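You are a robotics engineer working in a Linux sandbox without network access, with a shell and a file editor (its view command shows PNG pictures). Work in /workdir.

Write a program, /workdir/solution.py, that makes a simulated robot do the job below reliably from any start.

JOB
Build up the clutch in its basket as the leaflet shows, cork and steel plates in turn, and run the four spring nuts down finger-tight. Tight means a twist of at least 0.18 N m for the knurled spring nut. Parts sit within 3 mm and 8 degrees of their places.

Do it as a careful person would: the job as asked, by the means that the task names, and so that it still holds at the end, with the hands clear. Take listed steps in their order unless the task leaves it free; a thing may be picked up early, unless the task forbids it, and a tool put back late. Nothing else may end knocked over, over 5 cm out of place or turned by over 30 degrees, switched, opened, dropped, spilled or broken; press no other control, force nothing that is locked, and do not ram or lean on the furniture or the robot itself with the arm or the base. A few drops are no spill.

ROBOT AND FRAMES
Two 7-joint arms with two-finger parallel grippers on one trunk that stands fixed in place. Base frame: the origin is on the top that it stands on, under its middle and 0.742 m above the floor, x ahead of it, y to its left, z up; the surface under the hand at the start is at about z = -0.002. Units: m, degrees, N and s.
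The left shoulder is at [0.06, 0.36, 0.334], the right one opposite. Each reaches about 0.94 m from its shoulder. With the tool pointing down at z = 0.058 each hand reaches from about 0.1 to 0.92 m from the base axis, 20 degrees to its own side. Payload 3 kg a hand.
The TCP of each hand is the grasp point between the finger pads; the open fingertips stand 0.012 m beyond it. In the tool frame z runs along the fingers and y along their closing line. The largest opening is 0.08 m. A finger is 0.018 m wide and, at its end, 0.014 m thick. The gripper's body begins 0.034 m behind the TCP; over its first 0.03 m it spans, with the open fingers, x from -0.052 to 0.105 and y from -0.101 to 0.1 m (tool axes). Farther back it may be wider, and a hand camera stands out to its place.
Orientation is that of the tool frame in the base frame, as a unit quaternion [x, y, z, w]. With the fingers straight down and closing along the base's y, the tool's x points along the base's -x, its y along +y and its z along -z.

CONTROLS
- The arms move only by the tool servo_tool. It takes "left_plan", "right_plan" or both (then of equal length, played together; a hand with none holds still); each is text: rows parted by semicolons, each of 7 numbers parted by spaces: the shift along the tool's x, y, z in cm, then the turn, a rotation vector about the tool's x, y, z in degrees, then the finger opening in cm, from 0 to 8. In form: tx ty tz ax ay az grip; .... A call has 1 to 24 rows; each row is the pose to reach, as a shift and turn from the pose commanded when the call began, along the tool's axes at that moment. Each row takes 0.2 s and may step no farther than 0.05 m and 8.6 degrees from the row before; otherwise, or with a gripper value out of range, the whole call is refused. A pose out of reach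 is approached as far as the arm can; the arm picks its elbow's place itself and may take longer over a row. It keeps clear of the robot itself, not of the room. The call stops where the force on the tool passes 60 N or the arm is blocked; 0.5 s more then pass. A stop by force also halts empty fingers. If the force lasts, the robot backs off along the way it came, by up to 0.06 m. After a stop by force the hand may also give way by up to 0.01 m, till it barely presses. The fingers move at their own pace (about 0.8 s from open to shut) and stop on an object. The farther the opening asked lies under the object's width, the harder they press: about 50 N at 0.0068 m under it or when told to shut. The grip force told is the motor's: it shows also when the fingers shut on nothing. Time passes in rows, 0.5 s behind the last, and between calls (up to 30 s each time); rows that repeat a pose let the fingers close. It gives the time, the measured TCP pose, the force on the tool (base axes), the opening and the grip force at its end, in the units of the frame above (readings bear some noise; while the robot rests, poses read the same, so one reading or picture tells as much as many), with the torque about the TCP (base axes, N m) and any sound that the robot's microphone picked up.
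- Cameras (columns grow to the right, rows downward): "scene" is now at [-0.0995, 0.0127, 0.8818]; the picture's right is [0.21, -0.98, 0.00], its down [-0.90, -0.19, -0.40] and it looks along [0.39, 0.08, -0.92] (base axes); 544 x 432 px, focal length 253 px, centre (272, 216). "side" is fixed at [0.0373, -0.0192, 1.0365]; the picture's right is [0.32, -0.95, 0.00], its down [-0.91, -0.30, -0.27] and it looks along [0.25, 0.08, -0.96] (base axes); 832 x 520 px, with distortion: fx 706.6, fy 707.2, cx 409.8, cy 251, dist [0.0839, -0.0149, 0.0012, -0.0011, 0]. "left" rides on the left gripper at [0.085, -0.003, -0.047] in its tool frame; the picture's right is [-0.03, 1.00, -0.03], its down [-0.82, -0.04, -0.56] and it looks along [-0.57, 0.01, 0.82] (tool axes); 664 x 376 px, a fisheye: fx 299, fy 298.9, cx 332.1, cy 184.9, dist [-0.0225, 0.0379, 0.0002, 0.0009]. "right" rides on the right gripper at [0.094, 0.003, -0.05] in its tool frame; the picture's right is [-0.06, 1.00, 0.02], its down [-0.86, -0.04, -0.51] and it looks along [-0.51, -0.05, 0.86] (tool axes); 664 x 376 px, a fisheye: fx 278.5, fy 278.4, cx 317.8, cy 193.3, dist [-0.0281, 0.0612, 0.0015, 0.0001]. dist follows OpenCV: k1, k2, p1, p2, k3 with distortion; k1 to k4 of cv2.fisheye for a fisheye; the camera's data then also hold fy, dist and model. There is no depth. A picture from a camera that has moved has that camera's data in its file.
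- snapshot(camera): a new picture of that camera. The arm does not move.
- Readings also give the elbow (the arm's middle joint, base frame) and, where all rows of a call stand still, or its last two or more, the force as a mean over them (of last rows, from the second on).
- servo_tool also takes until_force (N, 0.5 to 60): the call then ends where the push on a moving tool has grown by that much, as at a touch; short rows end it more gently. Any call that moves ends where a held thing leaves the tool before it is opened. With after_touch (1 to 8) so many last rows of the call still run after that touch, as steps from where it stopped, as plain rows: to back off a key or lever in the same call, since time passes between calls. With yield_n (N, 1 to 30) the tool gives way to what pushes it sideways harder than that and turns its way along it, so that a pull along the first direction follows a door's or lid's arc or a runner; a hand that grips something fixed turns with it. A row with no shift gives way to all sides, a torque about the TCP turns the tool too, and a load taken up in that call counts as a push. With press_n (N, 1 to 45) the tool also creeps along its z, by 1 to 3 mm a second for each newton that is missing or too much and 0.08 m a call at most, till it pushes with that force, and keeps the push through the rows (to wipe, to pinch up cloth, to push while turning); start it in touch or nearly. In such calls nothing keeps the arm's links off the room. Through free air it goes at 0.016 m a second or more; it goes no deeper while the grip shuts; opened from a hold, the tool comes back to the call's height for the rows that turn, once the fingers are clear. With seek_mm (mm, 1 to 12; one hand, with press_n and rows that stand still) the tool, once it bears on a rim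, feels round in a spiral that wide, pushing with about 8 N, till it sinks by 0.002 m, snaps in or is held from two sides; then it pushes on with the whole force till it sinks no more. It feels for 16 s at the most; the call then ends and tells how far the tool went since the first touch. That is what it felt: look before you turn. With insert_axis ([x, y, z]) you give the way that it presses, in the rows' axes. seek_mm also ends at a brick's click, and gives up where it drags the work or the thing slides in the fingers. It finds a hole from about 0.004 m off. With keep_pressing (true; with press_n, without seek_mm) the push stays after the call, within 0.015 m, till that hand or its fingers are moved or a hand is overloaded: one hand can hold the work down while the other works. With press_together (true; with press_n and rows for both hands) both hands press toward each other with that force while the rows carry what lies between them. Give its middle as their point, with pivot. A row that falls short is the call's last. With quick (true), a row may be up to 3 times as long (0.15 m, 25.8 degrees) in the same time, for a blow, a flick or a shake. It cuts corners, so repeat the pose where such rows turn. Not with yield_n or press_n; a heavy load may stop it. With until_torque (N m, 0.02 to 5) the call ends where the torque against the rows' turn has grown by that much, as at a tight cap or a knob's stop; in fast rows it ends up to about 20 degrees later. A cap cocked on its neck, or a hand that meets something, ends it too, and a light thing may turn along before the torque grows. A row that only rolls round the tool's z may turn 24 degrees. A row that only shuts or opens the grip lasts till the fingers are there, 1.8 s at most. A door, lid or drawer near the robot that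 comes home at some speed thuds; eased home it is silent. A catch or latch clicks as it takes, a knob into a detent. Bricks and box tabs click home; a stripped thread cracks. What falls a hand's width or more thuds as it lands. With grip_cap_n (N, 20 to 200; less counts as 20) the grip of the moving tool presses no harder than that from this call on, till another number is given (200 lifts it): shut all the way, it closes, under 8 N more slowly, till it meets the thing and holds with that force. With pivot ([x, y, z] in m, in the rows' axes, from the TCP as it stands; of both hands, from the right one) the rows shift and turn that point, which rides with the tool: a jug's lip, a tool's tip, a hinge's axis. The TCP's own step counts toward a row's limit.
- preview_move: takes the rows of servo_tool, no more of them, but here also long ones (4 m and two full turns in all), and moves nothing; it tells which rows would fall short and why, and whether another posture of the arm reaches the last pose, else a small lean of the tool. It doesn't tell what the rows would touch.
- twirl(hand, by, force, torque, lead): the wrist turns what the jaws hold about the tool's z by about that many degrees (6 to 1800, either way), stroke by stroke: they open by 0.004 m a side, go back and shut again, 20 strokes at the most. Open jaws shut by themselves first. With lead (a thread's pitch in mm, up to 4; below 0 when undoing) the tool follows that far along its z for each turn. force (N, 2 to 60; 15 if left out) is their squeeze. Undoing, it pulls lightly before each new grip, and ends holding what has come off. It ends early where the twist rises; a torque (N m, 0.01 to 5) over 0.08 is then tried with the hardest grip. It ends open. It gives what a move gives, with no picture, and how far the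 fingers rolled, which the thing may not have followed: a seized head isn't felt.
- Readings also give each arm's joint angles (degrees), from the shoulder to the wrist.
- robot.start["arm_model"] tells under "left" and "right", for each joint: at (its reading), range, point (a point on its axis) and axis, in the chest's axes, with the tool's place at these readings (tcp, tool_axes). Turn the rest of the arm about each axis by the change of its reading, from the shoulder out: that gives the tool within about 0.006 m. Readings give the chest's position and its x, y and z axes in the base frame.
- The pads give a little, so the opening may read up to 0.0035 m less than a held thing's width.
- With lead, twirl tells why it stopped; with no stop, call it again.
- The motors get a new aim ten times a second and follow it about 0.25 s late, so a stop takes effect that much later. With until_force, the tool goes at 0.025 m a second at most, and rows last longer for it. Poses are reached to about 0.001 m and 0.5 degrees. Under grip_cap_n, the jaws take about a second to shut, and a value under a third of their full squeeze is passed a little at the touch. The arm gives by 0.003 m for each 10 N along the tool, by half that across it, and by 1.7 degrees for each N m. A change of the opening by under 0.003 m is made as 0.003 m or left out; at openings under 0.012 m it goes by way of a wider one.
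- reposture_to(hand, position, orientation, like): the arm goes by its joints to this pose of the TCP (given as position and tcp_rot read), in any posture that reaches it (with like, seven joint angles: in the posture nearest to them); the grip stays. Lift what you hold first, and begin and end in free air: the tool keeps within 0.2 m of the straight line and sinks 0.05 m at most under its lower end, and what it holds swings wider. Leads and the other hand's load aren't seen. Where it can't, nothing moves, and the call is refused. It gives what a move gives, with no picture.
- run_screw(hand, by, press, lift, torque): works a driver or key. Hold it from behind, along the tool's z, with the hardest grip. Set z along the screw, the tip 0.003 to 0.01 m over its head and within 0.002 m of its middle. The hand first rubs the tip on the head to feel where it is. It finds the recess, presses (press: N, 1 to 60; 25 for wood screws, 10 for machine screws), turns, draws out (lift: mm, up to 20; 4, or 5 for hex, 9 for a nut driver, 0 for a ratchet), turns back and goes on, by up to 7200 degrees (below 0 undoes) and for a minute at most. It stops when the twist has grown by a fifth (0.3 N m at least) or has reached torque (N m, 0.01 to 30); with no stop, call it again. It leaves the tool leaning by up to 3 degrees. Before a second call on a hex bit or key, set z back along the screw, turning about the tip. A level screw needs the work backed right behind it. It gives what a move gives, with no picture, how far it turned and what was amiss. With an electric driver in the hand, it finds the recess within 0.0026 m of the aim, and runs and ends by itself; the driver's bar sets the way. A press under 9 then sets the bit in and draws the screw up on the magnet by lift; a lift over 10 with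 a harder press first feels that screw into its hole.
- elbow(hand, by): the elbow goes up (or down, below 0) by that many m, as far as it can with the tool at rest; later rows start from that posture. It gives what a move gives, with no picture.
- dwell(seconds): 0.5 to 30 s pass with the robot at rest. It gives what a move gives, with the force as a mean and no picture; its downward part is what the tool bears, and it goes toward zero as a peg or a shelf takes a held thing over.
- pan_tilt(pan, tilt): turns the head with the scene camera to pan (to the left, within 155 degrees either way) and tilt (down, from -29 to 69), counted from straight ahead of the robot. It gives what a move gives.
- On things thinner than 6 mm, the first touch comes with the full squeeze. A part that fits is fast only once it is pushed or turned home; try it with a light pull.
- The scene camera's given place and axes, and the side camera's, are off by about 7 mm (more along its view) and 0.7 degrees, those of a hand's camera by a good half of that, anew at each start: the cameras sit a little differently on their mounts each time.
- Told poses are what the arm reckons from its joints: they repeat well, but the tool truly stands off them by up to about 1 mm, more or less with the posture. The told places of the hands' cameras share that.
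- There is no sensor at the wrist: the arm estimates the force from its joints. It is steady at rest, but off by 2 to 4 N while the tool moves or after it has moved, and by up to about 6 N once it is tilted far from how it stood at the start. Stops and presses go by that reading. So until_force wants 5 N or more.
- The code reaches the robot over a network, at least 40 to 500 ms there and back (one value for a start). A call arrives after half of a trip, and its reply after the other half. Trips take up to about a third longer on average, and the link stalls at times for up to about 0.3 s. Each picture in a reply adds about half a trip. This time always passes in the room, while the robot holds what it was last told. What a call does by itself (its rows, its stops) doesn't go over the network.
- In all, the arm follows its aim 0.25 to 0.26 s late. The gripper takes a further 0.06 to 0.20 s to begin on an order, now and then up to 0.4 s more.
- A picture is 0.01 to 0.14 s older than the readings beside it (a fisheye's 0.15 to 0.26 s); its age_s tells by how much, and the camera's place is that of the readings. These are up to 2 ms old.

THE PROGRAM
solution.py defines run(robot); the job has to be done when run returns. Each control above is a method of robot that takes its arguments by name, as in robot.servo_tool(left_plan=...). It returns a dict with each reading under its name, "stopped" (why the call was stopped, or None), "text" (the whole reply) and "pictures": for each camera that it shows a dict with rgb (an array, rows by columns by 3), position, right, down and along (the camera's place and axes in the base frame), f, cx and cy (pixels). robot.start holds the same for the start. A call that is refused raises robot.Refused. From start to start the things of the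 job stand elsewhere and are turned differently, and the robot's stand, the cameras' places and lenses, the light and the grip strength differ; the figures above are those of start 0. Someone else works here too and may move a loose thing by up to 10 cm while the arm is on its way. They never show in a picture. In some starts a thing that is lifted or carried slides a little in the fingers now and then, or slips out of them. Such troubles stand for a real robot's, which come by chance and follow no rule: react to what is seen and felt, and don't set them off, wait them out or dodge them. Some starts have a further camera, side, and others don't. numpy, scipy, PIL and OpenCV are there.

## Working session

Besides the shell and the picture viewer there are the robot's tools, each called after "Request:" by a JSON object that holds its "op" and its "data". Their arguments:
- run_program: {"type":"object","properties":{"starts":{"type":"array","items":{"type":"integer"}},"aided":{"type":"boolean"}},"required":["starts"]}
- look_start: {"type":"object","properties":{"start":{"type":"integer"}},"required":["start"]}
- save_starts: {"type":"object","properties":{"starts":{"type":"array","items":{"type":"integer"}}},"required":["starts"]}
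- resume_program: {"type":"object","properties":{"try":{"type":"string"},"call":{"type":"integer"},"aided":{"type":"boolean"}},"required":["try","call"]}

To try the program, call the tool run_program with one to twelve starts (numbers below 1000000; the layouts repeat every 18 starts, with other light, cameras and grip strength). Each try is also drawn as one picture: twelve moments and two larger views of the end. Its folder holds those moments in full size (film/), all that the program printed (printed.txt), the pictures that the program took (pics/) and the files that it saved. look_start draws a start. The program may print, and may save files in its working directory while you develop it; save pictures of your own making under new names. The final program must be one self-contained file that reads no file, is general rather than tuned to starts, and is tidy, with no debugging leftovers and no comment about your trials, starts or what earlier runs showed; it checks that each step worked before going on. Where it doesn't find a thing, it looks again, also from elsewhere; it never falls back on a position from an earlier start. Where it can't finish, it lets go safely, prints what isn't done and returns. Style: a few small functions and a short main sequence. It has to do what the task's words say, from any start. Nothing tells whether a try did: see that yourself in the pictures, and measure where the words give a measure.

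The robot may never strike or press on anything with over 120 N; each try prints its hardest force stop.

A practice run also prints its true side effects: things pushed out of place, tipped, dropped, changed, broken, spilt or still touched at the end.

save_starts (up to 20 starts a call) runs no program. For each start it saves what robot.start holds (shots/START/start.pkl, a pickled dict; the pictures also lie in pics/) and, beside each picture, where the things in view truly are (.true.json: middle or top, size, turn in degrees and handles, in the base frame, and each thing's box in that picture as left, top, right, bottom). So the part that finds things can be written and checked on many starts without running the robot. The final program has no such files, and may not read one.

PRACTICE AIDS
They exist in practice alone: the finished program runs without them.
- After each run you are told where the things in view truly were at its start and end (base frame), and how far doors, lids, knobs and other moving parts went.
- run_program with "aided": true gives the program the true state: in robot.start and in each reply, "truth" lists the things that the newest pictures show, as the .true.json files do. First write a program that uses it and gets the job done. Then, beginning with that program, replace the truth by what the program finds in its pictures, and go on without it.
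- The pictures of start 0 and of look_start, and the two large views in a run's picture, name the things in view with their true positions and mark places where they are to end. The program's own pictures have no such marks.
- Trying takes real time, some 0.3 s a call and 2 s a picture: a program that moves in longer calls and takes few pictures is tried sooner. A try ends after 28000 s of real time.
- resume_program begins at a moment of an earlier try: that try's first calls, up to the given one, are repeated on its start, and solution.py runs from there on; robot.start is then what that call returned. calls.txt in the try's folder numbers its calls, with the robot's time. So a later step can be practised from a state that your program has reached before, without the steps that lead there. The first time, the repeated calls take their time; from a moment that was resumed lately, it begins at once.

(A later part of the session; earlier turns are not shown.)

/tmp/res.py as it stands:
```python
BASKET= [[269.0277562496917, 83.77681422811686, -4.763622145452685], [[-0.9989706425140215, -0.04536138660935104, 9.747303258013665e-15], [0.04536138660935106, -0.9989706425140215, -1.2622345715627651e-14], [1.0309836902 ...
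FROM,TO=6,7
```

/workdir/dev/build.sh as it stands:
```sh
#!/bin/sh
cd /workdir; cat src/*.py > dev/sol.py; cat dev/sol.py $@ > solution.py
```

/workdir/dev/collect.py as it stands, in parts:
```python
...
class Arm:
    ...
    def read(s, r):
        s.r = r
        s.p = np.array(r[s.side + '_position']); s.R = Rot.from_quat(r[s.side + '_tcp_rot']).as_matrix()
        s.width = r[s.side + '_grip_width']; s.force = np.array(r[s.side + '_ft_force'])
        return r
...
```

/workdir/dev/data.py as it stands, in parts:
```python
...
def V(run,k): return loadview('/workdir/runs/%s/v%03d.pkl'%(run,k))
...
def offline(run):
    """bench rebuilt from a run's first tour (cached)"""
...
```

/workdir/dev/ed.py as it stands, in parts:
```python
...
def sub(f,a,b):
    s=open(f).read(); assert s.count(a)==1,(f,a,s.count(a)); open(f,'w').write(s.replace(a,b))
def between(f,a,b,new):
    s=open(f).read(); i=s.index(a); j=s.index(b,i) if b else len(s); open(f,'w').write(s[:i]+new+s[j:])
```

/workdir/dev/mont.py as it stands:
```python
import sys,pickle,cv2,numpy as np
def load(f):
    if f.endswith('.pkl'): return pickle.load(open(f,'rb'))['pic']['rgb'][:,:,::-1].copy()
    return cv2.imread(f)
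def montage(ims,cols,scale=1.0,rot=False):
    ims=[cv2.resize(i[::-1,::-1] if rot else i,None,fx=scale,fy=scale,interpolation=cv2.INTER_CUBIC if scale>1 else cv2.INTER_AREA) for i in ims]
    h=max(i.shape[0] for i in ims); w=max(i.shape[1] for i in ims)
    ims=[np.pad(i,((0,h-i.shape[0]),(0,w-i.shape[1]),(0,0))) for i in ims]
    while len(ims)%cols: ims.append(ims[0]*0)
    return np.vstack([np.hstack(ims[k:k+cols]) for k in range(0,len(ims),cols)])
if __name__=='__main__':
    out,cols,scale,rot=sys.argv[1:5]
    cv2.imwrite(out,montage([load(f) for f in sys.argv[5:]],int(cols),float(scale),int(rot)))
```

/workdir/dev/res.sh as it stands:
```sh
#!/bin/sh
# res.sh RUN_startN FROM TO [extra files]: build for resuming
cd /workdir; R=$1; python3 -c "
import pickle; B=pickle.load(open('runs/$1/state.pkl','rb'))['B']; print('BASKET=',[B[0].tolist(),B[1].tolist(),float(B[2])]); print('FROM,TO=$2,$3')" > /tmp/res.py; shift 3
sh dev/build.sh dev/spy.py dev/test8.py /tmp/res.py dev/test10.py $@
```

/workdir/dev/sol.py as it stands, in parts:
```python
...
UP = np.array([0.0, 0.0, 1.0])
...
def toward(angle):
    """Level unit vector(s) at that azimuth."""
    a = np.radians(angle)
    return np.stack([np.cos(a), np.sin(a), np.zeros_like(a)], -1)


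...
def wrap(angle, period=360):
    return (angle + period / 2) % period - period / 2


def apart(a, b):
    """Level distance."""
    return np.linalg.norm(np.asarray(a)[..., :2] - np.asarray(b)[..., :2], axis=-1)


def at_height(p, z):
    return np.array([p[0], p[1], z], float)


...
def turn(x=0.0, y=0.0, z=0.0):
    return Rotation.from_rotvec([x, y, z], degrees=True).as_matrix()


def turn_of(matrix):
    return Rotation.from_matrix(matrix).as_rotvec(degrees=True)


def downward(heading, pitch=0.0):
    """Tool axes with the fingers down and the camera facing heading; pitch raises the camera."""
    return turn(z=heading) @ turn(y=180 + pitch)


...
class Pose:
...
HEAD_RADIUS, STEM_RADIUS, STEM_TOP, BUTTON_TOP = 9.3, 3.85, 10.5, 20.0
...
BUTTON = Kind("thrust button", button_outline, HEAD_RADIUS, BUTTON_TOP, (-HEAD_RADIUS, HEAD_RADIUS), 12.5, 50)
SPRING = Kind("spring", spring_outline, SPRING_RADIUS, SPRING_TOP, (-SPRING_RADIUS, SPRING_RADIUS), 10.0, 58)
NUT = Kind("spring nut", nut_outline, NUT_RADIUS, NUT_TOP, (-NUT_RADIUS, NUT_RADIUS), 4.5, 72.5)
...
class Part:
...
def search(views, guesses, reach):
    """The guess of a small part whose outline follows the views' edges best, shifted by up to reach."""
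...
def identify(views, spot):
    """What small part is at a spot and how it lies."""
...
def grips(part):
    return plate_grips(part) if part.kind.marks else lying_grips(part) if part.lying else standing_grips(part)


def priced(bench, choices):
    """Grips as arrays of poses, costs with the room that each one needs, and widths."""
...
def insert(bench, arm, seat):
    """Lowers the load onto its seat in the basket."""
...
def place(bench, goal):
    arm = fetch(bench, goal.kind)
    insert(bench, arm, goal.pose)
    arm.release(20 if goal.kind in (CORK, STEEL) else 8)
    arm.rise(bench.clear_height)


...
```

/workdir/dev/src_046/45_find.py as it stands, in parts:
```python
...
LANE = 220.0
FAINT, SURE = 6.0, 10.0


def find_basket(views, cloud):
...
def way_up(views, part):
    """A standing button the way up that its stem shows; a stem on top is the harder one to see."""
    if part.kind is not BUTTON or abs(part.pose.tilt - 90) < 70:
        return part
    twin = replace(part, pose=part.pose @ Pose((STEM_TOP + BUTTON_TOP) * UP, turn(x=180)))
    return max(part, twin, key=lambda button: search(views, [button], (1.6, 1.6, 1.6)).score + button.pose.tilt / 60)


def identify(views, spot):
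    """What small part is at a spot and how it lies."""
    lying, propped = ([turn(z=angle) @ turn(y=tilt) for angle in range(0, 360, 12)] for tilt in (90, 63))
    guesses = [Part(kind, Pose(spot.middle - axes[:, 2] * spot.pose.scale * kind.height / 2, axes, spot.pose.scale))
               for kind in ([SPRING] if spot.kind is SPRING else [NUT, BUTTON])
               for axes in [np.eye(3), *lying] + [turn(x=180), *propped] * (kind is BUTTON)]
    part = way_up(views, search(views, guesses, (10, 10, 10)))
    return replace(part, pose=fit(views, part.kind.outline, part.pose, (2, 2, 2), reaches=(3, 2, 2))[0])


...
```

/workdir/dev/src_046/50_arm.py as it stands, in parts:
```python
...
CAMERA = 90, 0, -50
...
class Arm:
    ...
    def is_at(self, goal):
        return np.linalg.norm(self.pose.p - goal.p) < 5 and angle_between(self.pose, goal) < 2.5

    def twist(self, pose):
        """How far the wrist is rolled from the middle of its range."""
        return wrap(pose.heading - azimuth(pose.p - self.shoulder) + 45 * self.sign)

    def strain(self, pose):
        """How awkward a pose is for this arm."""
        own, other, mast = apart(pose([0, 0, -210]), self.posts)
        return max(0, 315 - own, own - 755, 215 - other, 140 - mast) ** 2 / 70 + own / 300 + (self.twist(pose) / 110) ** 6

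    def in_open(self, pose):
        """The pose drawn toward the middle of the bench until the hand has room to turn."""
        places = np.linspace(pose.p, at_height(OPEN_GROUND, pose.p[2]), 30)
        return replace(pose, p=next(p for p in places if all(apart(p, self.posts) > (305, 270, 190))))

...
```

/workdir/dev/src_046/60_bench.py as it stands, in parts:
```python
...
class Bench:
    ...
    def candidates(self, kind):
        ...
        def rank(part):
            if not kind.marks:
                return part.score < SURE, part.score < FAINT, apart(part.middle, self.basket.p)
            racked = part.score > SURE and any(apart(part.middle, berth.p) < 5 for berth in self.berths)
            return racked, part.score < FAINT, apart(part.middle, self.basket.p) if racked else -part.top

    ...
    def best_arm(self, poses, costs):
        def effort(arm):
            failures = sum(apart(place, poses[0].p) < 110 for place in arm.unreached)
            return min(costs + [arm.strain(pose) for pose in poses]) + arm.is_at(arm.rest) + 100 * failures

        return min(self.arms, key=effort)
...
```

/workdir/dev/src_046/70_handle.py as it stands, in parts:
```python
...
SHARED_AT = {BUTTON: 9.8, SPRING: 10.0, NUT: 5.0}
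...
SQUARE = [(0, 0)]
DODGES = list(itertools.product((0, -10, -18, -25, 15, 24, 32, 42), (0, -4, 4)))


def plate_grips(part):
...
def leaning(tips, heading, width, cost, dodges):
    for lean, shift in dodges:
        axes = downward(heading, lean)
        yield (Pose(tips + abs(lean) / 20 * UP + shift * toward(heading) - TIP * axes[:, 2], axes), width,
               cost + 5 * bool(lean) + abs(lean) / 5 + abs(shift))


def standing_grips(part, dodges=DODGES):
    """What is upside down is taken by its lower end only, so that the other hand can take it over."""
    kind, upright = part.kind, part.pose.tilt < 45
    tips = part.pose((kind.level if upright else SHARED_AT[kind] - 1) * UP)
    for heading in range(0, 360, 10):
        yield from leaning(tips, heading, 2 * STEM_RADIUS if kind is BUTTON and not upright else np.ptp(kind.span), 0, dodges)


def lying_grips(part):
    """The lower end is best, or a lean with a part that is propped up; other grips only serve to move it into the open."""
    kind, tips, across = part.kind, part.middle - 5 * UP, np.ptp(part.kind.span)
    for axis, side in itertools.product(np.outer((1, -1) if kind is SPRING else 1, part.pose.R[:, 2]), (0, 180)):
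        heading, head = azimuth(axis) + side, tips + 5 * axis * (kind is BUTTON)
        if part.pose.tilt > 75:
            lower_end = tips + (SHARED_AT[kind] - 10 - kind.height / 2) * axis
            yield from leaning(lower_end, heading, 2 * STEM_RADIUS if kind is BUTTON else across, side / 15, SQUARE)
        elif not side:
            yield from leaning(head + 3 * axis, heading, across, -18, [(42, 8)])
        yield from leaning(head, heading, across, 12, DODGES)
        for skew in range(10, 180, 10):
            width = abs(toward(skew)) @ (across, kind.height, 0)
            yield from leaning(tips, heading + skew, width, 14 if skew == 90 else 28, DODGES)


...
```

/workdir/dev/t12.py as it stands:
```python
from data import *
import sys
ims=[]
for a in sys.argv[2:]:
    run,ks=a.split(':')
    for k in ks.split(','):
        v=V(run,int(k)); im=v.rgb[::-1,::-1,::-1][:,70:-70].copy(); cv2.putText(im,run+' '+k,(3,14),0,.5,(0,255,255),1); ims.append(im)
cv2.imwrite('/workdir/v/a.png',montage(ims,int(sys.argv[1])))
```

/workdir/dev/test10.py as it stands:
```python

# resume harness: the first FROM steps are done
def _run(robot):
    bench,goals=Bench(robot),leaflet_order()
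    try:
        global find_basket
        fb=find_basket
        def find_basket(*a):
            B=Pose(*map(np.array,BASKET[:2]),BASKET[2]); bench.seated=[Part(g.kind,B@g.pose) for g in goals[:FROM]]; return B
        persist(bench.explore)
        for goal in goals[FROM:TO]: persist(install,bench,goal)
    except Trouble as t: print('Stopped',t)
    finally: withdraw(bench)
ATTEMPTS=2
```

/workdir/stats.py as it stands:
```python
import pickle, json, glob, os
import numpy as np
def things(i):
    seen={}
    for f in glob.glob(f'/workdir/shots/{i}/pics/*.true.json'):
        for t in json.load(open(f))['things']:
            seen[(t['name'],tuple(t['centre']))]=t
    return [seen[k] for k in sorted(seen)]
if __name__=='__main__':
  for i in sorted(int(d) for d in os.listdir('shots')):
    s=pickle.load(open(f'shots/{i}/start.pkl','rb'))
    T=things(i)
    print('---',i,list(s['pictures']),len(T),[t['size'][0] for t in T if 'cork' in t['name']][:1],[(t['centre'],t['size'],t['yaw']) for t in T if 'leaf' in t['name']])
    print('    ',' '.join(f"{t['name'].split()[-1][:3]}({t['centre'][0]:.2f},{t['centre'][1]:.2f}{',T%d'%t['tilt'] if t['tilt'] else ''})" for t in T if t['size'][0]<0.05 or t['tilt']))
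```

```bash
cd /workdir && grep -B3 "has moved" runs/044_start213/log.txt | cut -c1-170; grep -B3 -A1 "in the way" runs/044_start213/log.txt | cut -c1-200; grep "GRIP sprin" runs/044_start213/log.txt; K=$(grep -B2 "has moved" runs/044_start213/log.txt | grep -o "pic [0-9]*" | cut -c5- | paste -sd,); echo $K; cd dev && cat t19.py | head -30; python3 t12.py 2 044_start213:$K
```

```text
  #444 t846 servo r {'until_force': 12} [292.3 168.2  46.5] h-100.3 [ -0.01 -10.02] F [-0.6, -3.1, 0.9] Mz 0.01 w24.9 0.1 [  30   44   38  110  -38   50 -168]  
  #445 pic 94 right
   fit spring_outline 1 [-0.18  0.13  0.  ] [-0.  0. -0.] 0.29
TROUBLE the spring has moved
--
  #547 t1030 servo r {'until_force': 12} [292.5 167.9  42.9] h-86.5 [-0.08 -0.08] F [-0.7, -2.9, -0.9] Mz 0.1 w24.3 0.1 [  31   40   34  118  -39   34 -181]  
  #548 pic 123 right
   fit spring_outline 1 [ 0.42 -0.19 -0.  ] [0. 0. 0.] 0.19
TROUBLE the spring has moved
--
  #744 t1395 servo r {'until_force': 12} [293.9 183.5  41.9] h86.9 [ 0.2  32.02] F [-1.5, -4.4, -1.0] Mz 0.1 w24.3 0.0 [ 64  49   7  86 -15  76  -9]  
  #745 pic 168 right
   fit spring_outline 1 [-0.41  0.21 -0.02] [ 0. -0. -0.] 0.31
TROUBLE the spring has moved
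--
  #844 t1570 servo r {'until_force': 12} [304.6 174.1  44.8] h7.1 [ 0.1  32.23] F [-1.3, -1.6, 0.1] Mz -0.23 w29.4 0.1 [ 51  43   9 100  22  60  37]  
  #845 pic 197 right
   fit spring_outline 1 [-0.32  0.59 -0.01] [ 0.  0. -0.] 0.28
TROUBLE the spring has moved
   fit spring_outline 1 [ 0.35 -0.12 -0.03] [ 0. -0. -0.] 0.47
  #943 t1743 servo l {'until_force': 12} [289.1 171.3  32.7] h-141.6 [  0.13 -17.86] F [1.5, -1.2, 2.7] Mz 0.01 w30.6 0.1 [  67   13  -24  162   68   25 -165]  
  #944 t1746 servo l {'until_force': 7} [289.6 171.5  24.3] h-141.6 [  0.13 -17.86] F [1.4, 0.0, 2.7] Mz 0.0 w30.6 0.0 [  66   15  -23  160   72   25 -168] the force on the tool changed by as much as 
TROUBLE something is in the way beside the spring
  #945 t1747 servo l  [289.3 171.7 115.3] h-141.6 [  0.13 -17.86] F [1.7, -1.4, 0.5] Mz -0.06 w30.6 0.1 [  61  -12  -28  170   24   29 -130]  
   GRIP sprin [343 120   5] t0 s27.4 w15.3 [ 2.5   0.07 23.57] h-150.8 ax[-10.02  -0.06] s1.066
   GRIP sprin [ 144 -140    5] t0 s29.6 w15.3 [ 0.03 -0.24 22.74] h-90.0 ax[0.08 0.08] s1.066
   GRIP sprin [ 487 -232    5] t0 s30.5 w15.6 [ 4.6  -0.02 22.54] h-80.2 ax[-0.32 -0.03] s1.066
   GRIP sprin [291 171  12] t90 s10.8 w15.6 [10.03 -3.39 16.01] h-16.9 ax[-45.75  19.32] s1.066
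   GRIP sprin [414 123   4] t90 s19.1 w15.3 [-20.66  -0.23   7.19] h-179.9 ax[57.3   0.06] s1.066
94,123,168,197
from data import *
import sys
ims=[]
for a in sys.argv[3:]:
    run,ks,p=a.split(':'); p=np.array(p.split(','),float)
    for k in ks.split(','):
        im=crop(V(run,int(k)),p,float(sys.argv[2]),1600//max(int(sys.argv[1]),4)); cv2.putText(im,run+' '+k,(3,14),0,.45,(0,255,255),1); ims.append(im)
cv2.imwrite('/workdir/v/a.png',montage(ims,int(sys.argv[1])))
```

View /workdir/v/a.png

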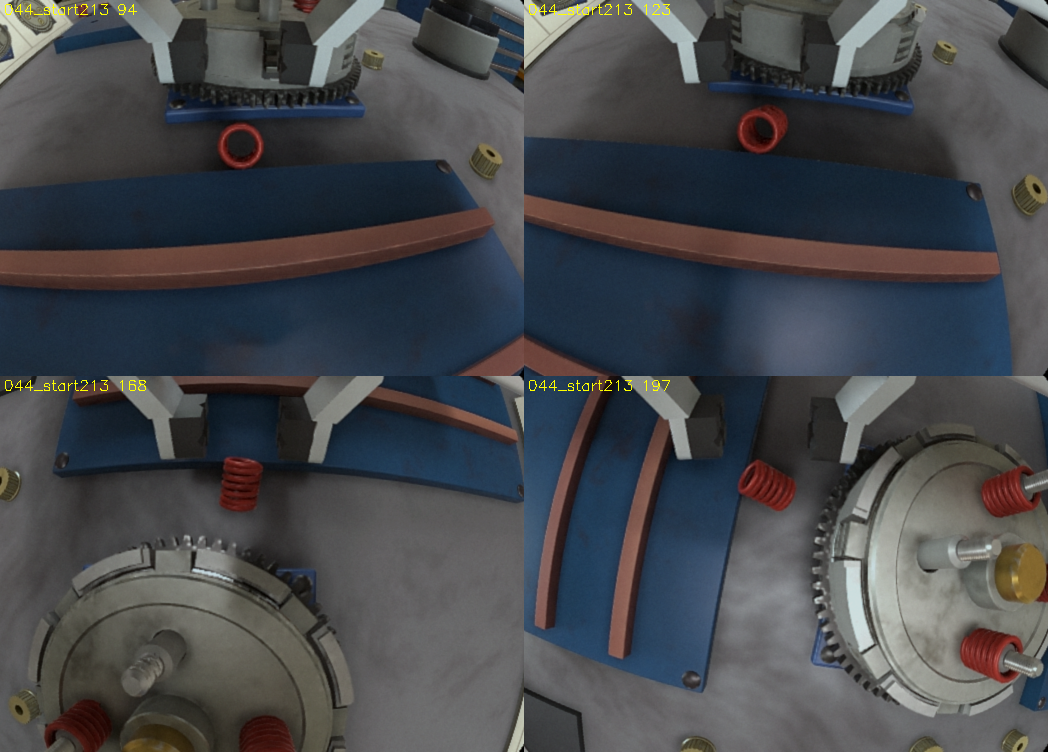

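```bash
cd /workdir; python3 - <<'EOF'
import sys; sys.path.insert(0,'dev')
from ed import *
between('45_find.py','    lying, propped = (','    part = way_up(views, search(','''    guesses = [Part(kind, Pose(spot.middle, turn(z=angle) @ turn(y=tilt), spot.pose.scale) @ Pose(-kind.height / 2 * UP))
               for kind in ([SPRING] if spot.kind is SPRING else [NUT, BUTTON])
               for tilt in RESTING_TILTS[kind] for angle in range(0, 360, 12 if tilt % 180 else 360)]
''')
sub('45_find.py','FAINT, SURE = 6.0, 10.0\n','FAINT, SURE = 6.0, 10.0\nRESTING_TILTS = {SPRING: (0, 48, 90), NUT: (0, 90), BUTTON: (0, 63, 90, 180)}\n')
sub('70_handle.py','        elif not side:\n','        elif axis[2] > 0 and not side:\n')
sub('70_handle.py','''(0, -4, 4)))
''','''(0, -4, 4)))
LOW_REACHES = [(48, 0), (52, -1), (55, -3), (58, -4.5)]
''')
sub('70_handle.py','''        axes = downward(heading, lean)
        yield (Pose(tips + abs(lean) / 20 * UP + shift''','''        axes, clearance = downward(heading, lean), max(abs(lean) / 20, 1.3 * (lean - 50))
        yield (Pose(tips + clearance * UP + shift''')
between('70_handle.py','def standing_grips','def lying_grips','''def standing_grips(part):
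    """What is upside down is taken by its lower end only, so that the other hand can take it over."""
    kind, upright = part.kind, part.pose.tilt < 45
    tips = part.pose((kind.level if upright else SHARED_AT[kind] - 1) * UP)
    width = 2 * STEM_RADIUS if kind is BUTTON and not upright else np.ptp(kind.span)
    for heading in range(0, 360, 10):
        yield from leaning(tips, heading, width, 0, DODGES)
        yield from leaning(tips, heading, width, 60, LOW_REACHES)


''')
sub('50_arm.py','''        return max(0, 315 - own, own - 755, 215 - other, 140 - mast) ** 2 / 70 + own / 300 + (self.twist(pose) / 110) ** 6
''','''        body, camera = (apart(pose(point), self.posts[:2]).min() for point in ((0, 0, -66), CAMERA))
        cramped = max(0, 315 - own, own - 755, 215 - other, 140 - mast) ** 2 / 70 + 50 * max(0, 160 - body, 107 - camera)
        return cramped + own / 300 + (self.twist(pose) / 110) ** 6
''')
sub('60_bench.py','''                return part.score < SURE, part.score < FAINT, apart(part.middle, self.basket.p)
''','''                missed = all(arm.failures(part.middle) for arm in self.arms)
                return part.score < SURE, part.score < FAINT, missed, apart(part.middle, self.basket.p)
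''')
sub('60_bench.py','''            failures = sum(apart(place, poses[0].p) < 110 for place in arm.unreached)
            return min(costs + [arm.strain(pose) for pose in poses]) + arm.is_at(arm.rest) + 100 * failures
''','''            return min(costs + [arm.strain(pose) for pose in poses]) + arm.is_at(arm.rest) + 100 * arm.failures(poses[0].p)
''')
sub('50_arm.py','''    def in_open(self, pose):''','''    def failures(self, place):
        """How often the arm has found no way to that place."""
        return sum(apart(place, other) < 110 for other in self.unreached)

    def in_open(self, pose):''')
EOF
sh dev/build.sh; cp dev/solution_046.py solution.py; grep -n "standing_grips" dev/sol.py; cat dev/data.py dev/t28.py
```

```text
1151:def standing_grips(part):
1178:    return plate_grips(part) if part.kind.marks else lying_grips(part) if part.lying else standing_grips(part)
import glob,pickle,re,json,sys
import numpy as np
sys.path.insert(0,'/workdir')
from stats import things
def surveys():
    for f in sorted(glob.glob('/workdir/runs/00[78]_*/survey.pkl')):
        yield int(re.search(r'start(\d+)',f).group(1)), pickle.load(open(f,'rb'))
import cv2
from mont import montage
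np.set_printoptions(precision=2,suppress=True,linewidth=170)
def mkviews(D):
    import sol
    return [sol.View(d['pic'],sol.Pose(d['p']*1000,d['R']),d['w']*1000) for d in D]
def calibrated(only=None):
    import sol
    C=pickle.load(open('/workdir/dev/cal.pkl','rb'))
    for n,S in surveys():
        if only and n not in only: continue
        yield n,{s:[v.correct(sol.Pose(*C[n,s][0]),C[n,s][1]) for v in mkviews(D)] for s,D in S.items()},np.concatenate([C[n,s][2] for s in S])
def overlay(view,outline,pose,size=400,pad=1.25,label=None):
    P,T=outline(pose.inverse()(view.eye.p)); uv=view.project(pose(P))
    c=(uv.max(0)+uv.min(0))/2; h=np.ptp(uv,axis=0).max()*pad/2+3; k=size/2/h
    M=np.array([[-k,0,size/2+k*c[0]],[0,-k,size/2+k*c[1]]])
    im=cv2.warpAffine(view.rgb,M,(size,size),flags=cv2.INTER_CUBIC)[:,:,::-1].copy()
    for p,ok in zip(uv@M[:,:2].T+M[:,2],view.sees(uv)): cv2.circle(im,tuple(int(x) for x in np.round(p*8)),9,(0,255,0) if ok else (255,0,255),-1,cv2.LINE_AA,3)
    if label: cv2.putText(im,label,(3,13),0,.42,(0,0,0),3); cv2.putText(im,label,(3,13),0,.42,(0,255,255),1)
    return im
def loadview(f):
    import sol
    d=pickle.load(open(f,'rb')); v=object.__new__(sol.View)
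    v.rgb=cv2.imdecode(d['rgb'],1); v.free=np.unpackbits(d['free'])[:v.rgb.size//3].reshape(v.rgb.shape[:2])
    for k in ('tool','told','eye'): setattr(v,k,sol.Pose(*d[k]))
    for k in ('opening','focal','centre','lens','side','truth','cal'): setattr(v,k,d[k])
    return v
def V(run,k): return loadview('/workdir/runs/%s/v%03d.pkl'%(run,k))
def bench(run,first=1):
    import sol
    views=[V(run,k) for k in range(first,first+18)]; clouds=[]
    for vs in (views[:9],views[9:]):
        *o,c=sol.calibrate(vs); clouds.append(c)
        for v in vs: v.correct(*o)
    b=object.__new__(sol.Bench); b.chart=sol.Chart(*sol.BENCH_AREA,2); cloud=np.concatenate(clouds)
    b.basket=sol.find_basket(views,cloud); b.leaflet=sol.Leaflet(cloud,b.basket); b.take_stock(views); return b,views
def closeups(pattern='01[79]_*'):
    import os
    for d in sorted(glob.glob('/workdir/runs/'+pattern)):
        L=open(d+'/log.txt').read(); run=os.path.basename(d)
        for blk in L.split('===== ')[1:]:
            m=re.match(r'(.*?) \[(.*?)\] firstpic (\d+)',blk)
            pics=[int(x) for x in re.findall(r' pic (\d+)',blk)]
            yield run,m.group(1),np.array(m.group(2).split(),float),pics
def crop(view,p,half=24,size=200):
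    c=view.project(p[None])[0]; h=half*view.focal[0]/np.linalg.norm(p-view.eye.p); k=size/2/h
    return cv2.warpAffine(view.rgb,np.array([[-k,0,size/2+k*c[0]],[0,-k,size/2+k*c[1]]]),(size,size),flags=cv2.INTER_CUBIC)[:,:,::-1].copy()
def seats(pattern='02*'):
    import os,sol
    for d in sorted(glob.glob('/workdir/runs/'+pattern)):
        if not os.path.exists(d+'/state.pkl'): continue
        S={k:sol.Pose(*v) for k,v in pickle.load(open(d+'/state.pkl','rb')).items()}; run=os.path.basename(d)
        for n,k in re.findall(r'SEAT (\d+) pic (\d+)',open(d+'/log.txt').read()):
            vs=[V(run,int(k)-1),V(run,int(k))]
            yield run,int(n),vs,S[vs[0].side]
KN={'cork-':'CORK','tooth':'STEEL','press':'PLATE','brass':'BUTTON','clutc':'SPRING','knurl':'NUT'}
def truths(vs):
    import sol
    T={}
    for v in vs:
        for t in v.truth or []:
            if t['name'][:5] in KN and 'leaflet' not in t['name']: T[t['name'],tuple(t['centre'])]=(getattr(sol,KN[t['name'][:5]]),np.array(t['centre'])*1000,t['tilt'],t['yaw'])
    return list(T.values())
def seats3(pattern='021*'):
    import os,sol
    for d in sorted(glob.glob('/workdir/runs/'+pattern)):
        if not os.path.exists(d+'/state.pkl'): continue
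        S={k:sol.Pose(*v) for k,v in pickle.load(open(d+'/state.pkl','rb')).items()}; run=os.path.basename(d)
        for n,k,ok in re.findall(r'SEAT (\d+) pic (\d+) (\w+)',open(d+'/log.txt').read()):
            yield run,int(n),int(k),ok=='True',S
def offline(run):
    """bench rebuilt from a run's first tour (cached)"""
    import sol,os
    f='/workdir/dev/cache/%s.pkl'%run; os.makedirs('/workdir/dev/cache',exist_ok=True)
    views=[V(run,k) for k in range(1,19)]
    b=object.__new__(sol.Bench); b.chart=sol.Chart(*sol.BENCH_AREA,2); b.arms=[]; b.seated=[]; b.tried=[]; b.berths=[]; b.whim=np.random.default_rng(0)
    for side in 'left','right':
        a=object.__new__(sol.Arm); a.call=lambda *x:None; sol.Arm.__init__(a,None,side); a.pose=a.aim=a.rest; b.arms.append(a)
    KK=[sol.CORK,sol.STEEL,sol.PLATE,sol.BUTTON,sol.SPRING,sol.NUT]; T=lambda P:(P.p,P.R,P.scale)
    if not os.path.exists(f):
        C=[sol.calibrate(vs) for vs in (views[:9],views[9:])]
        for i,v in enumerate(views): v.correct(*C[i//9][:2])
        cloud=np.concatenate([c[2] for c in C]); b.basket=sol.find_basket(views,cloud); b.leaflet=sol.Leaflet(cloud,b.basket); b.take_stock(views)
        pickle.dump(([(T(c[0]),c[1]) for c in C],cloud,T(b.basket),[(KK.index(p.kind),T(p.pose),p.score) for p in b.parts]),open(f,'wb'))
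        return b
    C,cloud,B,parts=pickle.load(open(f,'rb')); b.basket=sol.Pose(*B); b.leaflet=sol.Leaflet(cloud,b.basket); b.parts=[sol.Part(KK[k],sol.Pose(*P),s) for k,P,s in parts]
    for i,v in enumerate(views):
        v.correct(sol.Pose(*C[i//9][0]),C[i//9][1]); v.hide(b.basket(sol.join(sol.circle(37,76,16),sol.circle(57,44,16),sol.circle(60,15,16))[0]))
    b.fixtures=sol.fixture_heights(b.chart,views,b.basket,b.obstacles()); return b
def layouts():
    import os
    R={}
    for d in sorted(glob.glob('/workdir/runs/0[12][0-9]_*')):
        if os.path.exists(d+'/state.pkl') and os.path.exists(d+'/v018.pkl') and int(os.path.basename(d)[:3]) in (20,21,23): R[int(re.search(r'start(\d+)',d)[1])%18]=os.path.basename(d)
    return [R[k] for k in sorted(R)]
from data import *
import sol
def dense(op):
    g=sol.grid; L=np.linspace
    f=[g(L(-9,9,7),L(op/2-3,op/2+o,8),[z]) for z,o in ((12,14),(9,14),(6,14.5),(3,15),(0,15.5),(-3,16),(-6,17),(-10,20),(-13,23),(-20,28),(-28,28))]
    f=np.concatenate(f+[x*[1,-1,1] for x in f])
    return f,np.concatenate([g(L(-30,30,21),L(-101,101,61),[-34]),*[sol.circle(r,-43,120)[0] for r in (34,38,42,46,50,52.5)],g(L(40,103,22),L(-20,20,14),[-42])])
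def clear(b,P):
    q=b.basket.inverse()(P); r=np.hypot(*q[:,:2].T); z=q[:,2]; D=[np.maximum(r-R,z-t) for R,t in ((61.5,19),(55.5,46),(13.2,66))]
    D+=[np.maximum(sol.apart(q,27.7*sol.toward(a))-R,z-t) for a in range(0,360,90) for R,t in ((2.9,76),(7.8,64.5))]
    return np.min(D)*b.basket.scale
for run in (sys.argv[2:] or layouts()):
    b=offline(run); print(run)
    for part in sorted(b.parts,key=lambda p:sol.apart(p.middle,b.basket.p)):
        r=sol.apart(part.middle,b.basket.p)/b.basket.scale
        if part.kind.marks or part.score<8: continue
        all_=b.parts; order=[sol.BUTTON,sol.SPRING,sol.NUT]
        b.parts=[p for p in all_ if p is not part and not p.kind.marks and (order.index(p.kind),sol.apart(p.middle,b.basket.p))>(order.index(part.kind),r*b.basket.scale)]
        poses,costs,w=sol.priced(b,sol.grips(part)); arm=b.best_arm(poses,costs); st=np.array([arm.strain(p) for p in poses]); k=np.argmin(costs+st); P=poses[k]
        lean=sol.turn_of(sol.downward(P.heading).T@P.R)[1]
        if costs[k]+st[k]>float(sys.argv[1]): print('  ',part.kind.name[-6:],part.middle[:2].round(),'t%d r%d'%(part.pose.tilt,r),arm.side[0],'h%d lean%d sh%.0f'%(sol.wrap(P.heading),round(lean),(P([0,0,12])-part.middle)@sol.toward(P.heading)),'cost %.0f strain %.0f'%(costs[k],st[k]),'clear %.1f %.1f'%tuple(clear(b,P(x)) for x in dense(w[k]+8)))
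        b.parts=all_
```

```bash
cd /workdir/dev && cat > t35.py <<'EOF'
from data import *
import sol,os,collections
C=collections.Counter()
for d in sorted(glob.glob('/workdir/runs/0[34][0469]_*')):
    run=os.path.basename(d)
    if not os.path.exists(d+'/log.txt'): continue
    for k,t,s in re.findall(r'LOOK pic (\d+) sprin.*?-> sprin \[.*?\] t(\d+) s([\d.-]+)',open(d+'/log.txt').read()):
        k=int(k); _,p,R,sc=pickle.load(open(d+'/i%03d.pkl'%k,'rb'))
        part=sol.identify([V(run,j) for j in (k-2,k-1,k)],sol.Part(sol.SPRING,sol.Pose(p,R,sc)))
        C[int(t),round(part.pose.tilt)]+=1
        if round(part.pose.tilt)!=int(t): print(run,k,t,s,'->',round(part.pose.tilt),'%.1f'%part.score,part.middle)
print(C)
EOF
(timeout 560 python3 t35.py > /tmp/t35.txt 2>&1 &) ; timeout 550 python3 t28.py 14 | cut -c1-130; cat /tmp/t35.txt
```

```text
021_start0
   spring [ 228. -325.] t0 r394 l h-120 lean-18 sh0 cost 17 strain 2 clear 299.7 226.6
023_start19
   spring [396. 113.] t0 r163 l h-100 lean42 sh4 cost 36 strain 2 clear 49.2 6.3
021_start2
023_start3
023_start22
   spring [ 387. -229.] t90 r257 r h84 lean0 sh-4 cost 39 strain 1 clear 177.1 142.4
   spring [ 243. -378.] t0 r385 l h-150 lean-18 sh0 cost 14 strain 2 clear 283.6 222.3
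023_start5
   ng nut [246.  39.] t0 r73 l h-59 lean-10 sh-4 cost 15 strain 1 clear 6.6 6.8
   spring [ 530. -257.] t0 r332 r h0 lean-10 sh4 cost 14 strain 2 clear 237.6 183.0
023_start6
021_start7
   spring [ 206. -309.] t0 r382 l h-109 lean-18 sh0 cost 19 strain 3 clear 304.3 215.4
023_start8
   button [462. -97.] t0 r203 r h20 lean-25 sh-0 cost 13 strain 1 clear 103.7 45.6
   ng nut [ 317. -209.] t0 r220 l h-100 lean0 sh4 cost 27 strain 2 clear 155.1 70.6
023_start9
021_start10
   ng nut [301.   1.] t0 r71 r h100 lean-18 sh-4 cost 14 strain 1 clear 6.7 9.7
   ng nut [155. 230.] t0 r186 r h130 lean-18 sh0 cost 14 strain 2 clear 113.7 19.8
023_start11
   button [ 498. -207.] t62 r363 r h6 lean-10 sh4 cost 40 strain 1 clear 258.4 200.5
023_start30
   ng nut [282. 110.] t0 r71 l h-90 lean-10 sh-4 cost 13 strain 3 clear 5.3 1.8
023_start13
   ng nut [191.  53.] t0 r76 r h20 lean-10 sh0 cost 12 strain 2 clear 6.2 3.7
023_start14
   ng nut [274.  65.] t0 r71 r h50 lean-18 sh-4 cost 14 strain 1 clear 6.0 9.3
   button [ 415. -504.] t62 r592 r h17 lean0 sh0 cost 14 strain 1 clear 527.9 467.1
021_start15
   spring [292. 169.] t90 r83 r h-99 lean-10 sh4 cost 33 strain 8 clear 10.1 5.8
023_start16
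021_start17
   spring [ 298. -183.] t89 r222 l h-92 lean0 sh0 cost 19 strain 2 clear 158.2 64.8
   ng nut [ 228. -356.] t0 r388 l h-150 lean-18 sh-0 cost 14 strain 2 clear 299.3 239.1
```

```bash
cd /workdir/dev && cat > t36.py <<'EOF'
from data import *
import sol,time
b=offline('021_start17'); b.parts=[]
for kind,xy in [(sol.NUT,p) for p in [(200,-350),(188,-350),(180,-350),(176,-358),(173,-343),(167,-360),(150,-300),(120,-260),(60,-240),(170,340),(97,69),(100,0),(80,0),(60,-60),(30,-90)]]+[(sol.SPRING,(170,-350))]:
    part=sol.Part(kind,sol.Pose(sol.at_height(xy,b.basket.p[2]),scale=b.basket.scale)); t=time.time()
    poses,costs,w=sol.priced(b,sol.grips(part)); out=[]
    for arm in b.arms:
        st=np.array([arm.strain(p) for p in poses]); k=np.argmin(costs+st); P=poses[k]
        lean=sol.turn_of(sol.downward(P.heading).T@P.R)[1]
        out+=[arm.side[0],'h%d lean%d sh%.0f'%(sol.wrap(P.heading),round(lean),(P([0,0,12])-part.middle)@sol.toward(P.heading)),'cost %.0f strain %.0f |'%(costs[k],st[k])]
    print(kind.name[-6:],xy,'r%d'%sol.apart(xy,b.arms[0].posts).min(),*out,'%.1fs'%(time.time()-t))
EOF
python3 t36.py; for i in $(seq 40); do pgrep -f t35.py >/dev/null || break; sleep 10; done; cat /tmp/t35.txt
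```

```text
ng nut (200, -350) r140 l h-180 lean-18 sh0 cost 17 strain 3 | r h0 lean42 sh0 cost 30 strain 11 | 0.2s
ng nut (188, -350) r128 l h-180 lean-25 sh0 cost 19 strain 2 | r h0 lean42 sh4 cost 34 strain 18 | 0.3s
ng nut (180, -350) r120 l h50 lean42 sh4 cost 73 strain 46 | r h0 lean58 sh-4 cost 127 strain 3 | 0.3s
ng nut (176, -358) r116 l h50 lean48 sh0 cost 120 strain 18 | r h10 lean58 sh-4 cost 136 strain 5 | 0.3s
ng nut (173, -343) r114 l h0 lean58 sh-4 cost 133 strain 6 | r h0 lean58 sh-4 cost 133 strain 6 | 0.3s
ng nut (167, -360) r107 l h0 lean58 sh-4 cost 151 strain 11 | r h-30 lean58 sh-4 cost 115 strain 17 | 0.3s
ng nut (150, -300) r108 l h70 lean58 sh-4 cost 188 strain 12 | r h70 lean58 sh-4 cost 188 strain 20 | 0.3s
ng nut (120, -260) r116 l h90 lean58 sh-4 cost 114 strain 9 | r h59 lean58 sh-4 cost 118 strain 4 | 0.2s
ng nut (60, -240) r120 l h140 lean42 sh4 cost 34 strain 2 | r h140 lean42 sh4 cost 34 strain 66 | 0.3s
ng nut (170, 340) r111 l h-50 lean58 sh-5 cost 181 strain 19 | r h-50 lean58 sh-5 cost 181 strain 19 | 0.2s
ng nut (97, 69) r103 l h170 lean-10 sh0 cost 13 strain 2 | r h-160 lean-10 sh0 cost 11 strain 2 | 0.2s
ng nut (100, 0) r80 l h-180 lean-18 sh0 cost 14 strain 1 | r h-180 lean-18 sh0 cost 14 strain 1 | 0.2s
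ng nut (80, 0) r60 l h-170 lean-25 sh0 cost 18 strain 1 | r h170 lean-25 sh0 cost 18 strain 1 | 0.3s
ng nut (60, -60) r72 l h140 lean-18 sh0 cost 15 strain 2 | r h-180 lean-25 sh0 cost 17 strain 1 | 0.2s
ng nut (30, -90) r90 l h-130 lean15 sh0 cost 14 strain 2 | r h-180 lean32 sh0 cost 22 strain 2 | 0.3s
spring (170, -350) r110 l h10 lean58 sh-4 cost 111 strain 6 | r h10 lean58 sh-4 cost 111 strain 7 | 0.3s
044_start213 93 90 8.9 -> 48 18.8 [292.84 171.75   8.56]
044_start213 122 90 7.3 -> 48 19.2 [293.48 172.03   8.99]
044_start213 167 90 8.2 -> 48 19.1 [293.66 172.25   8.53]
044_start213 196 90 7.9 -> 48 18.9 [293.81 172.7    8.53]
044_start213 225 90 9.1 -> 48 20.3 [292.4  172.06   7.05]
044_start213 254 90 10.8 -> 48 23.2 [292.92 172.11   6.92]
Counter({(0, 0): 178, (90, 90): 44, (90, 48): 6})
```

```bash
cd /workdir; sh dev/res.sh 036_start53 13 14; echo "ATTEMPTS=4" >> solution.py; sed -n 985,1012p runs/046_start233/calls.txt | paste -sd' '
```

```text
985 1866.7 s servo_tool 986 1868.5 s servo_tool 987 1870.5 s servo_tool 988 1872.3 s servo_tool 989 1874.4 s servo_tool 990 1876.4 s servo_tool 991 1878.5 s servo_tool 992 1880.3 s servo_tool 993 1881.7 s servo_tool 994 1883.2 s servo_tool 995 1885.2 s servo_tool 996 1887.0 s servo_tool 997 1888.4 s servo_tool 998 1889.9 s servo_tool 999 1891.6 s servo_tool 1000 1893.2 s servo_tool 1001 1894.3 s servo_tool 1002 1894.5 s preview_move 1003 1899.0 s servo_tool 1004 1899.1 s snapshot 1005 1899.3 s preview_move 1006 1902.7 s servo_tool 1007 1902.8 s snapshot 1008 1903.1 s preview_move 1009 1908.5 s servo_tool 1010 1909.3 s servo_tool 1011 1909.5 s snapshot 1012 1911.1 s servo_tool
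```

Request:
{"op": "resume_program", "data": {"try": "036_start53", "call": 777, "aided": true}}

```text
start 53: the program ran to its end; ended at 1442 s after 2 calls; force stops 0; side effects: none; picture: runs/047_start53/film.png
truly, at the start (base frame, m): cork-lined plate middle [0.306, 0.24, 0.014], turned -80.0 degrees; toothed steel plate middle [0.267, -0.265, 0.013], turned -89.0 degrees; cork-lined plate middle [0.297, 0.368, 0.014], turned -94.0 degrees; toothed steel plate middle [0.385, -0.276, 0.013], turned -108.0 degrees; cork-lined plate middle [0.457, 0.354, 0.014], turned -88.0 degrees; pressure plate middle [0.435, 0.209, 0.021], turned -96.0 degrees; brass thrust button middle [0.363, 0.004, 0.004], turned -117.0 degrees; clutch spring middle [0.299, -0.186, 0.001], turned 176.0 degrees; clutch spring middle [0.211, 0.011, 0.004], turned 72.0 degrees; clutch spring middle [0.353, 0.08, 0.004], turned -85.0 degrees; clutch spring middle [0.411, 0.021, 0.004], turned -130.0 degrees; knurled spring nut middle [0.407, -0.356, -0.001], turned -167.0 degrees; knurled spring nut middle [0.179, 0.074, -0.001], turned -28.0 degrees; knurled spring nut middle [0.296, -0.038, -0.001], turned -18.0 degrees; knurled spring nut middle [0.229, -0.357, -0.001], turned 55.0 degrees; clutch pack leaflet middle [0.609, 0.038, 0.13], turned -96.0 degrees
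truly, at the end (base frame, m): cork-lined plate middle [0.276, 0.049, 0.023], turned -4.0 degrees; toothed steel plate middle [0.276, 0.05, 0.026], turned -34.0 degrees; cork-lined plate middle [0.276, 0.049, 0.028], turned -49.0 degrees; toothed steel plate middle [0.277, 0.05, 0.031], turned -154.0 degrees; cork-lined plate middle [0.276, 0.049, 0.034], turned -140.0 degrees; pressure plate middle [0.276, 0.05, 0.044], turned 176.0 degrees; brass thrust button middle [0.276, 0.051, 0.052], turned -2.0 degrees; clutch spring middle [0.278, 0.079, 0.05], turned 142.0 degrees; clutch spring middle [0.248, 0.052, 0.05], turned -142.0 degrees; clutch spring middle [0.305, 0.047, 0.05], turned 46.0 degrees; clutch spring middle [0.275, 0.021, 0.05], turned 151.0 degrees; knurled spring nut middle [0.407, -0.356, -0.001], turned -167.0 degrees; knurled spring nut middle [0.305, 0.048, 0.066], turned 78.0 degrees; knurled spring nut middle [0.247, 0.052, 0.066], turned -149.0 degrees; knurled spring nut middle [0.176, -0.358, -0.001], turned 53.0 degrees; medium plain gear middle [0.165, -0.411, 0.003], turned -44.0 degrees
CRASHED
```

```bash
cd /workdir && cp dev/solution_046.py solution.py; f=$(ls -d runs/047*)/log.txt; grep -n "LOOK\|GRIP\|TROUBLE\|TWIST\|SEAT\|grip_cap\|'until_force': 7" $f | cut -c1-210 | head -50; grep -c "fall short" $f
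```

```text
2:TROUBLE the left hand fell short
5:TROUBLE the left hand fell short
0
```

```bash
cd /workdir; cmp solution.py dev/solution_046.py; cat runs/047*/log.txt | cut -c1-220 | head -40; grep -n "^  #77[6-9]\|^  #78[0-6]" runs/036_start53/log.txt | cut -c1-150
```

```text
  #1 t1440 servo l  [ 254.4 -354.4  382. ] h-170.3 [  0.14 -17.89] F [-2.0, -0.1, 1.3] Mz -0.09 w79.8 0.0 [ 66  43   7  48  13  92 -98]  
TROUBLE the left hand fell short
SHORT left [ 254.93 -354.76  400.  ] h-170.2 ax[-17.36  -2.96] s1.000
  #2 t1442 servo l {'until_force': 12} [ 256.1 -338.9  391.6] h-170.2 [  0.04 -18.01] F [-3.7, 0.2, 0.9] Mz -0.04 w79.8 0.1 [  92   45  -45   53   47   98 -111]  
TROUBLE the left hand fell short
SHORT left [ 283.81 -195.53  480.  ] h-170.3 ax[-17.37  -2.85] s1.000
Traceback (most recent call last):
  File "solution.py", line 897, in rise
    self.go(self.above(self.aim, z))
    ~~~~~~~^^^^^^^^^^^^^^^^^^^^^^^^^
  File "solution.py", line 863, in go
    self.follow(self.route(self.aim, goal), **options)
    ~~~~~~~~~~~^^^^^^^^^^^^^^^^^^^^^^^^^^^^^^^^^^^^^^^
  File "solution.py", line 1503, in follow
    try: _follow(s,poses,**k)
         ~~~~~~~^^^^^^^^^^^^^
  File "solution.py", line 860, in follow
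    raise OutOfReach(f"the {self.side} hand fell short")
<run_path>.OutOfReach: the left hand fell short

During handling of the above exception, another exception occurred:

Traceback (most recent call last):
  File "solution.py", line 1579, in run
    try: _run(robot)
         ~~~~^^^^^^^
  File "solution.py", line 1587, in _run
    bench,goals=Bench(robot),leaflet_order()
                ~~~~~^^^^^^^
  File "solution.py", line 953, in __init__
    arm.rise(400)
    ~~~~~~~~^^^^^
  File "solution.py", line 899, in rise
    self.go(lifted(self.in_open(self.aim), z + 80), until_force=12)
    ~~~~~~~^^^^^^^^^^^^^^^^^^^^^^^^^^^^^^^^^^^^^^^^^^^^^^^^^^^^^^^^
  File "solution.py", line 863, in go
    self.follow(self.route(self.aim, goal), **options)
    ~~~~~~~~~~~^^^^^^^^^^^^^^^^^^^^^^^^^^^^^^^^^^^^^^^
  File "solution.py", line 1503, in follow
    try: _follow(s,poses,**k)
930:  #776 pic 147 left
933:  #777 t1437 servo l  [ 231.  -355.3  113. ] h-170.2 [  0.03 -17.9 ] F [-2.7, -0.3, -0.3] Mz 0.01 w25.0 0.1 [  68   50    6   76   16   58 -106]  
934:  #778 preview_move every row is in reach
935:  #779 t1442 servo l  [275.4  31.2 112.8] h-99.9 [ 0.13 -0.34] F [0.3, -0.3, -1.3] Mz 0.0 w79.8 0.0 [ 66   1 -10 158   1  21 -44]  
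936:  #780 pic 148 left
937:  #781 preview_move every row is in reach
938:  #782 t1445 servo l  [284.5  21.7 112.4] h179.9 [0.   0.11] F [-1.8, -0.9, -0.5] Mz -0.08 w79.8 0.1 [  61    3   -4  155    0   22 -124]  
939:  #783 pic 149 left
940:  #784 preview_move every row is in reach
941:  #785 t1451 servo l  [264.   24.6 113. ] h-19.9 [-0.13 -0.09] F [-0.6, 0.3, -0.6] Mz -0.01 w79.8 0.0 [ 63   1  -4 158   0  21  39]  
942:  #786 t1452 servo l  [264.3  24.6 112.9] h-20.1 [-0.25 -0.07] F [-0.7, 0.3, -0.6] Mz -0.01 w79.8 0.1 [ 63   1  -4 158   0  21  39]  
```

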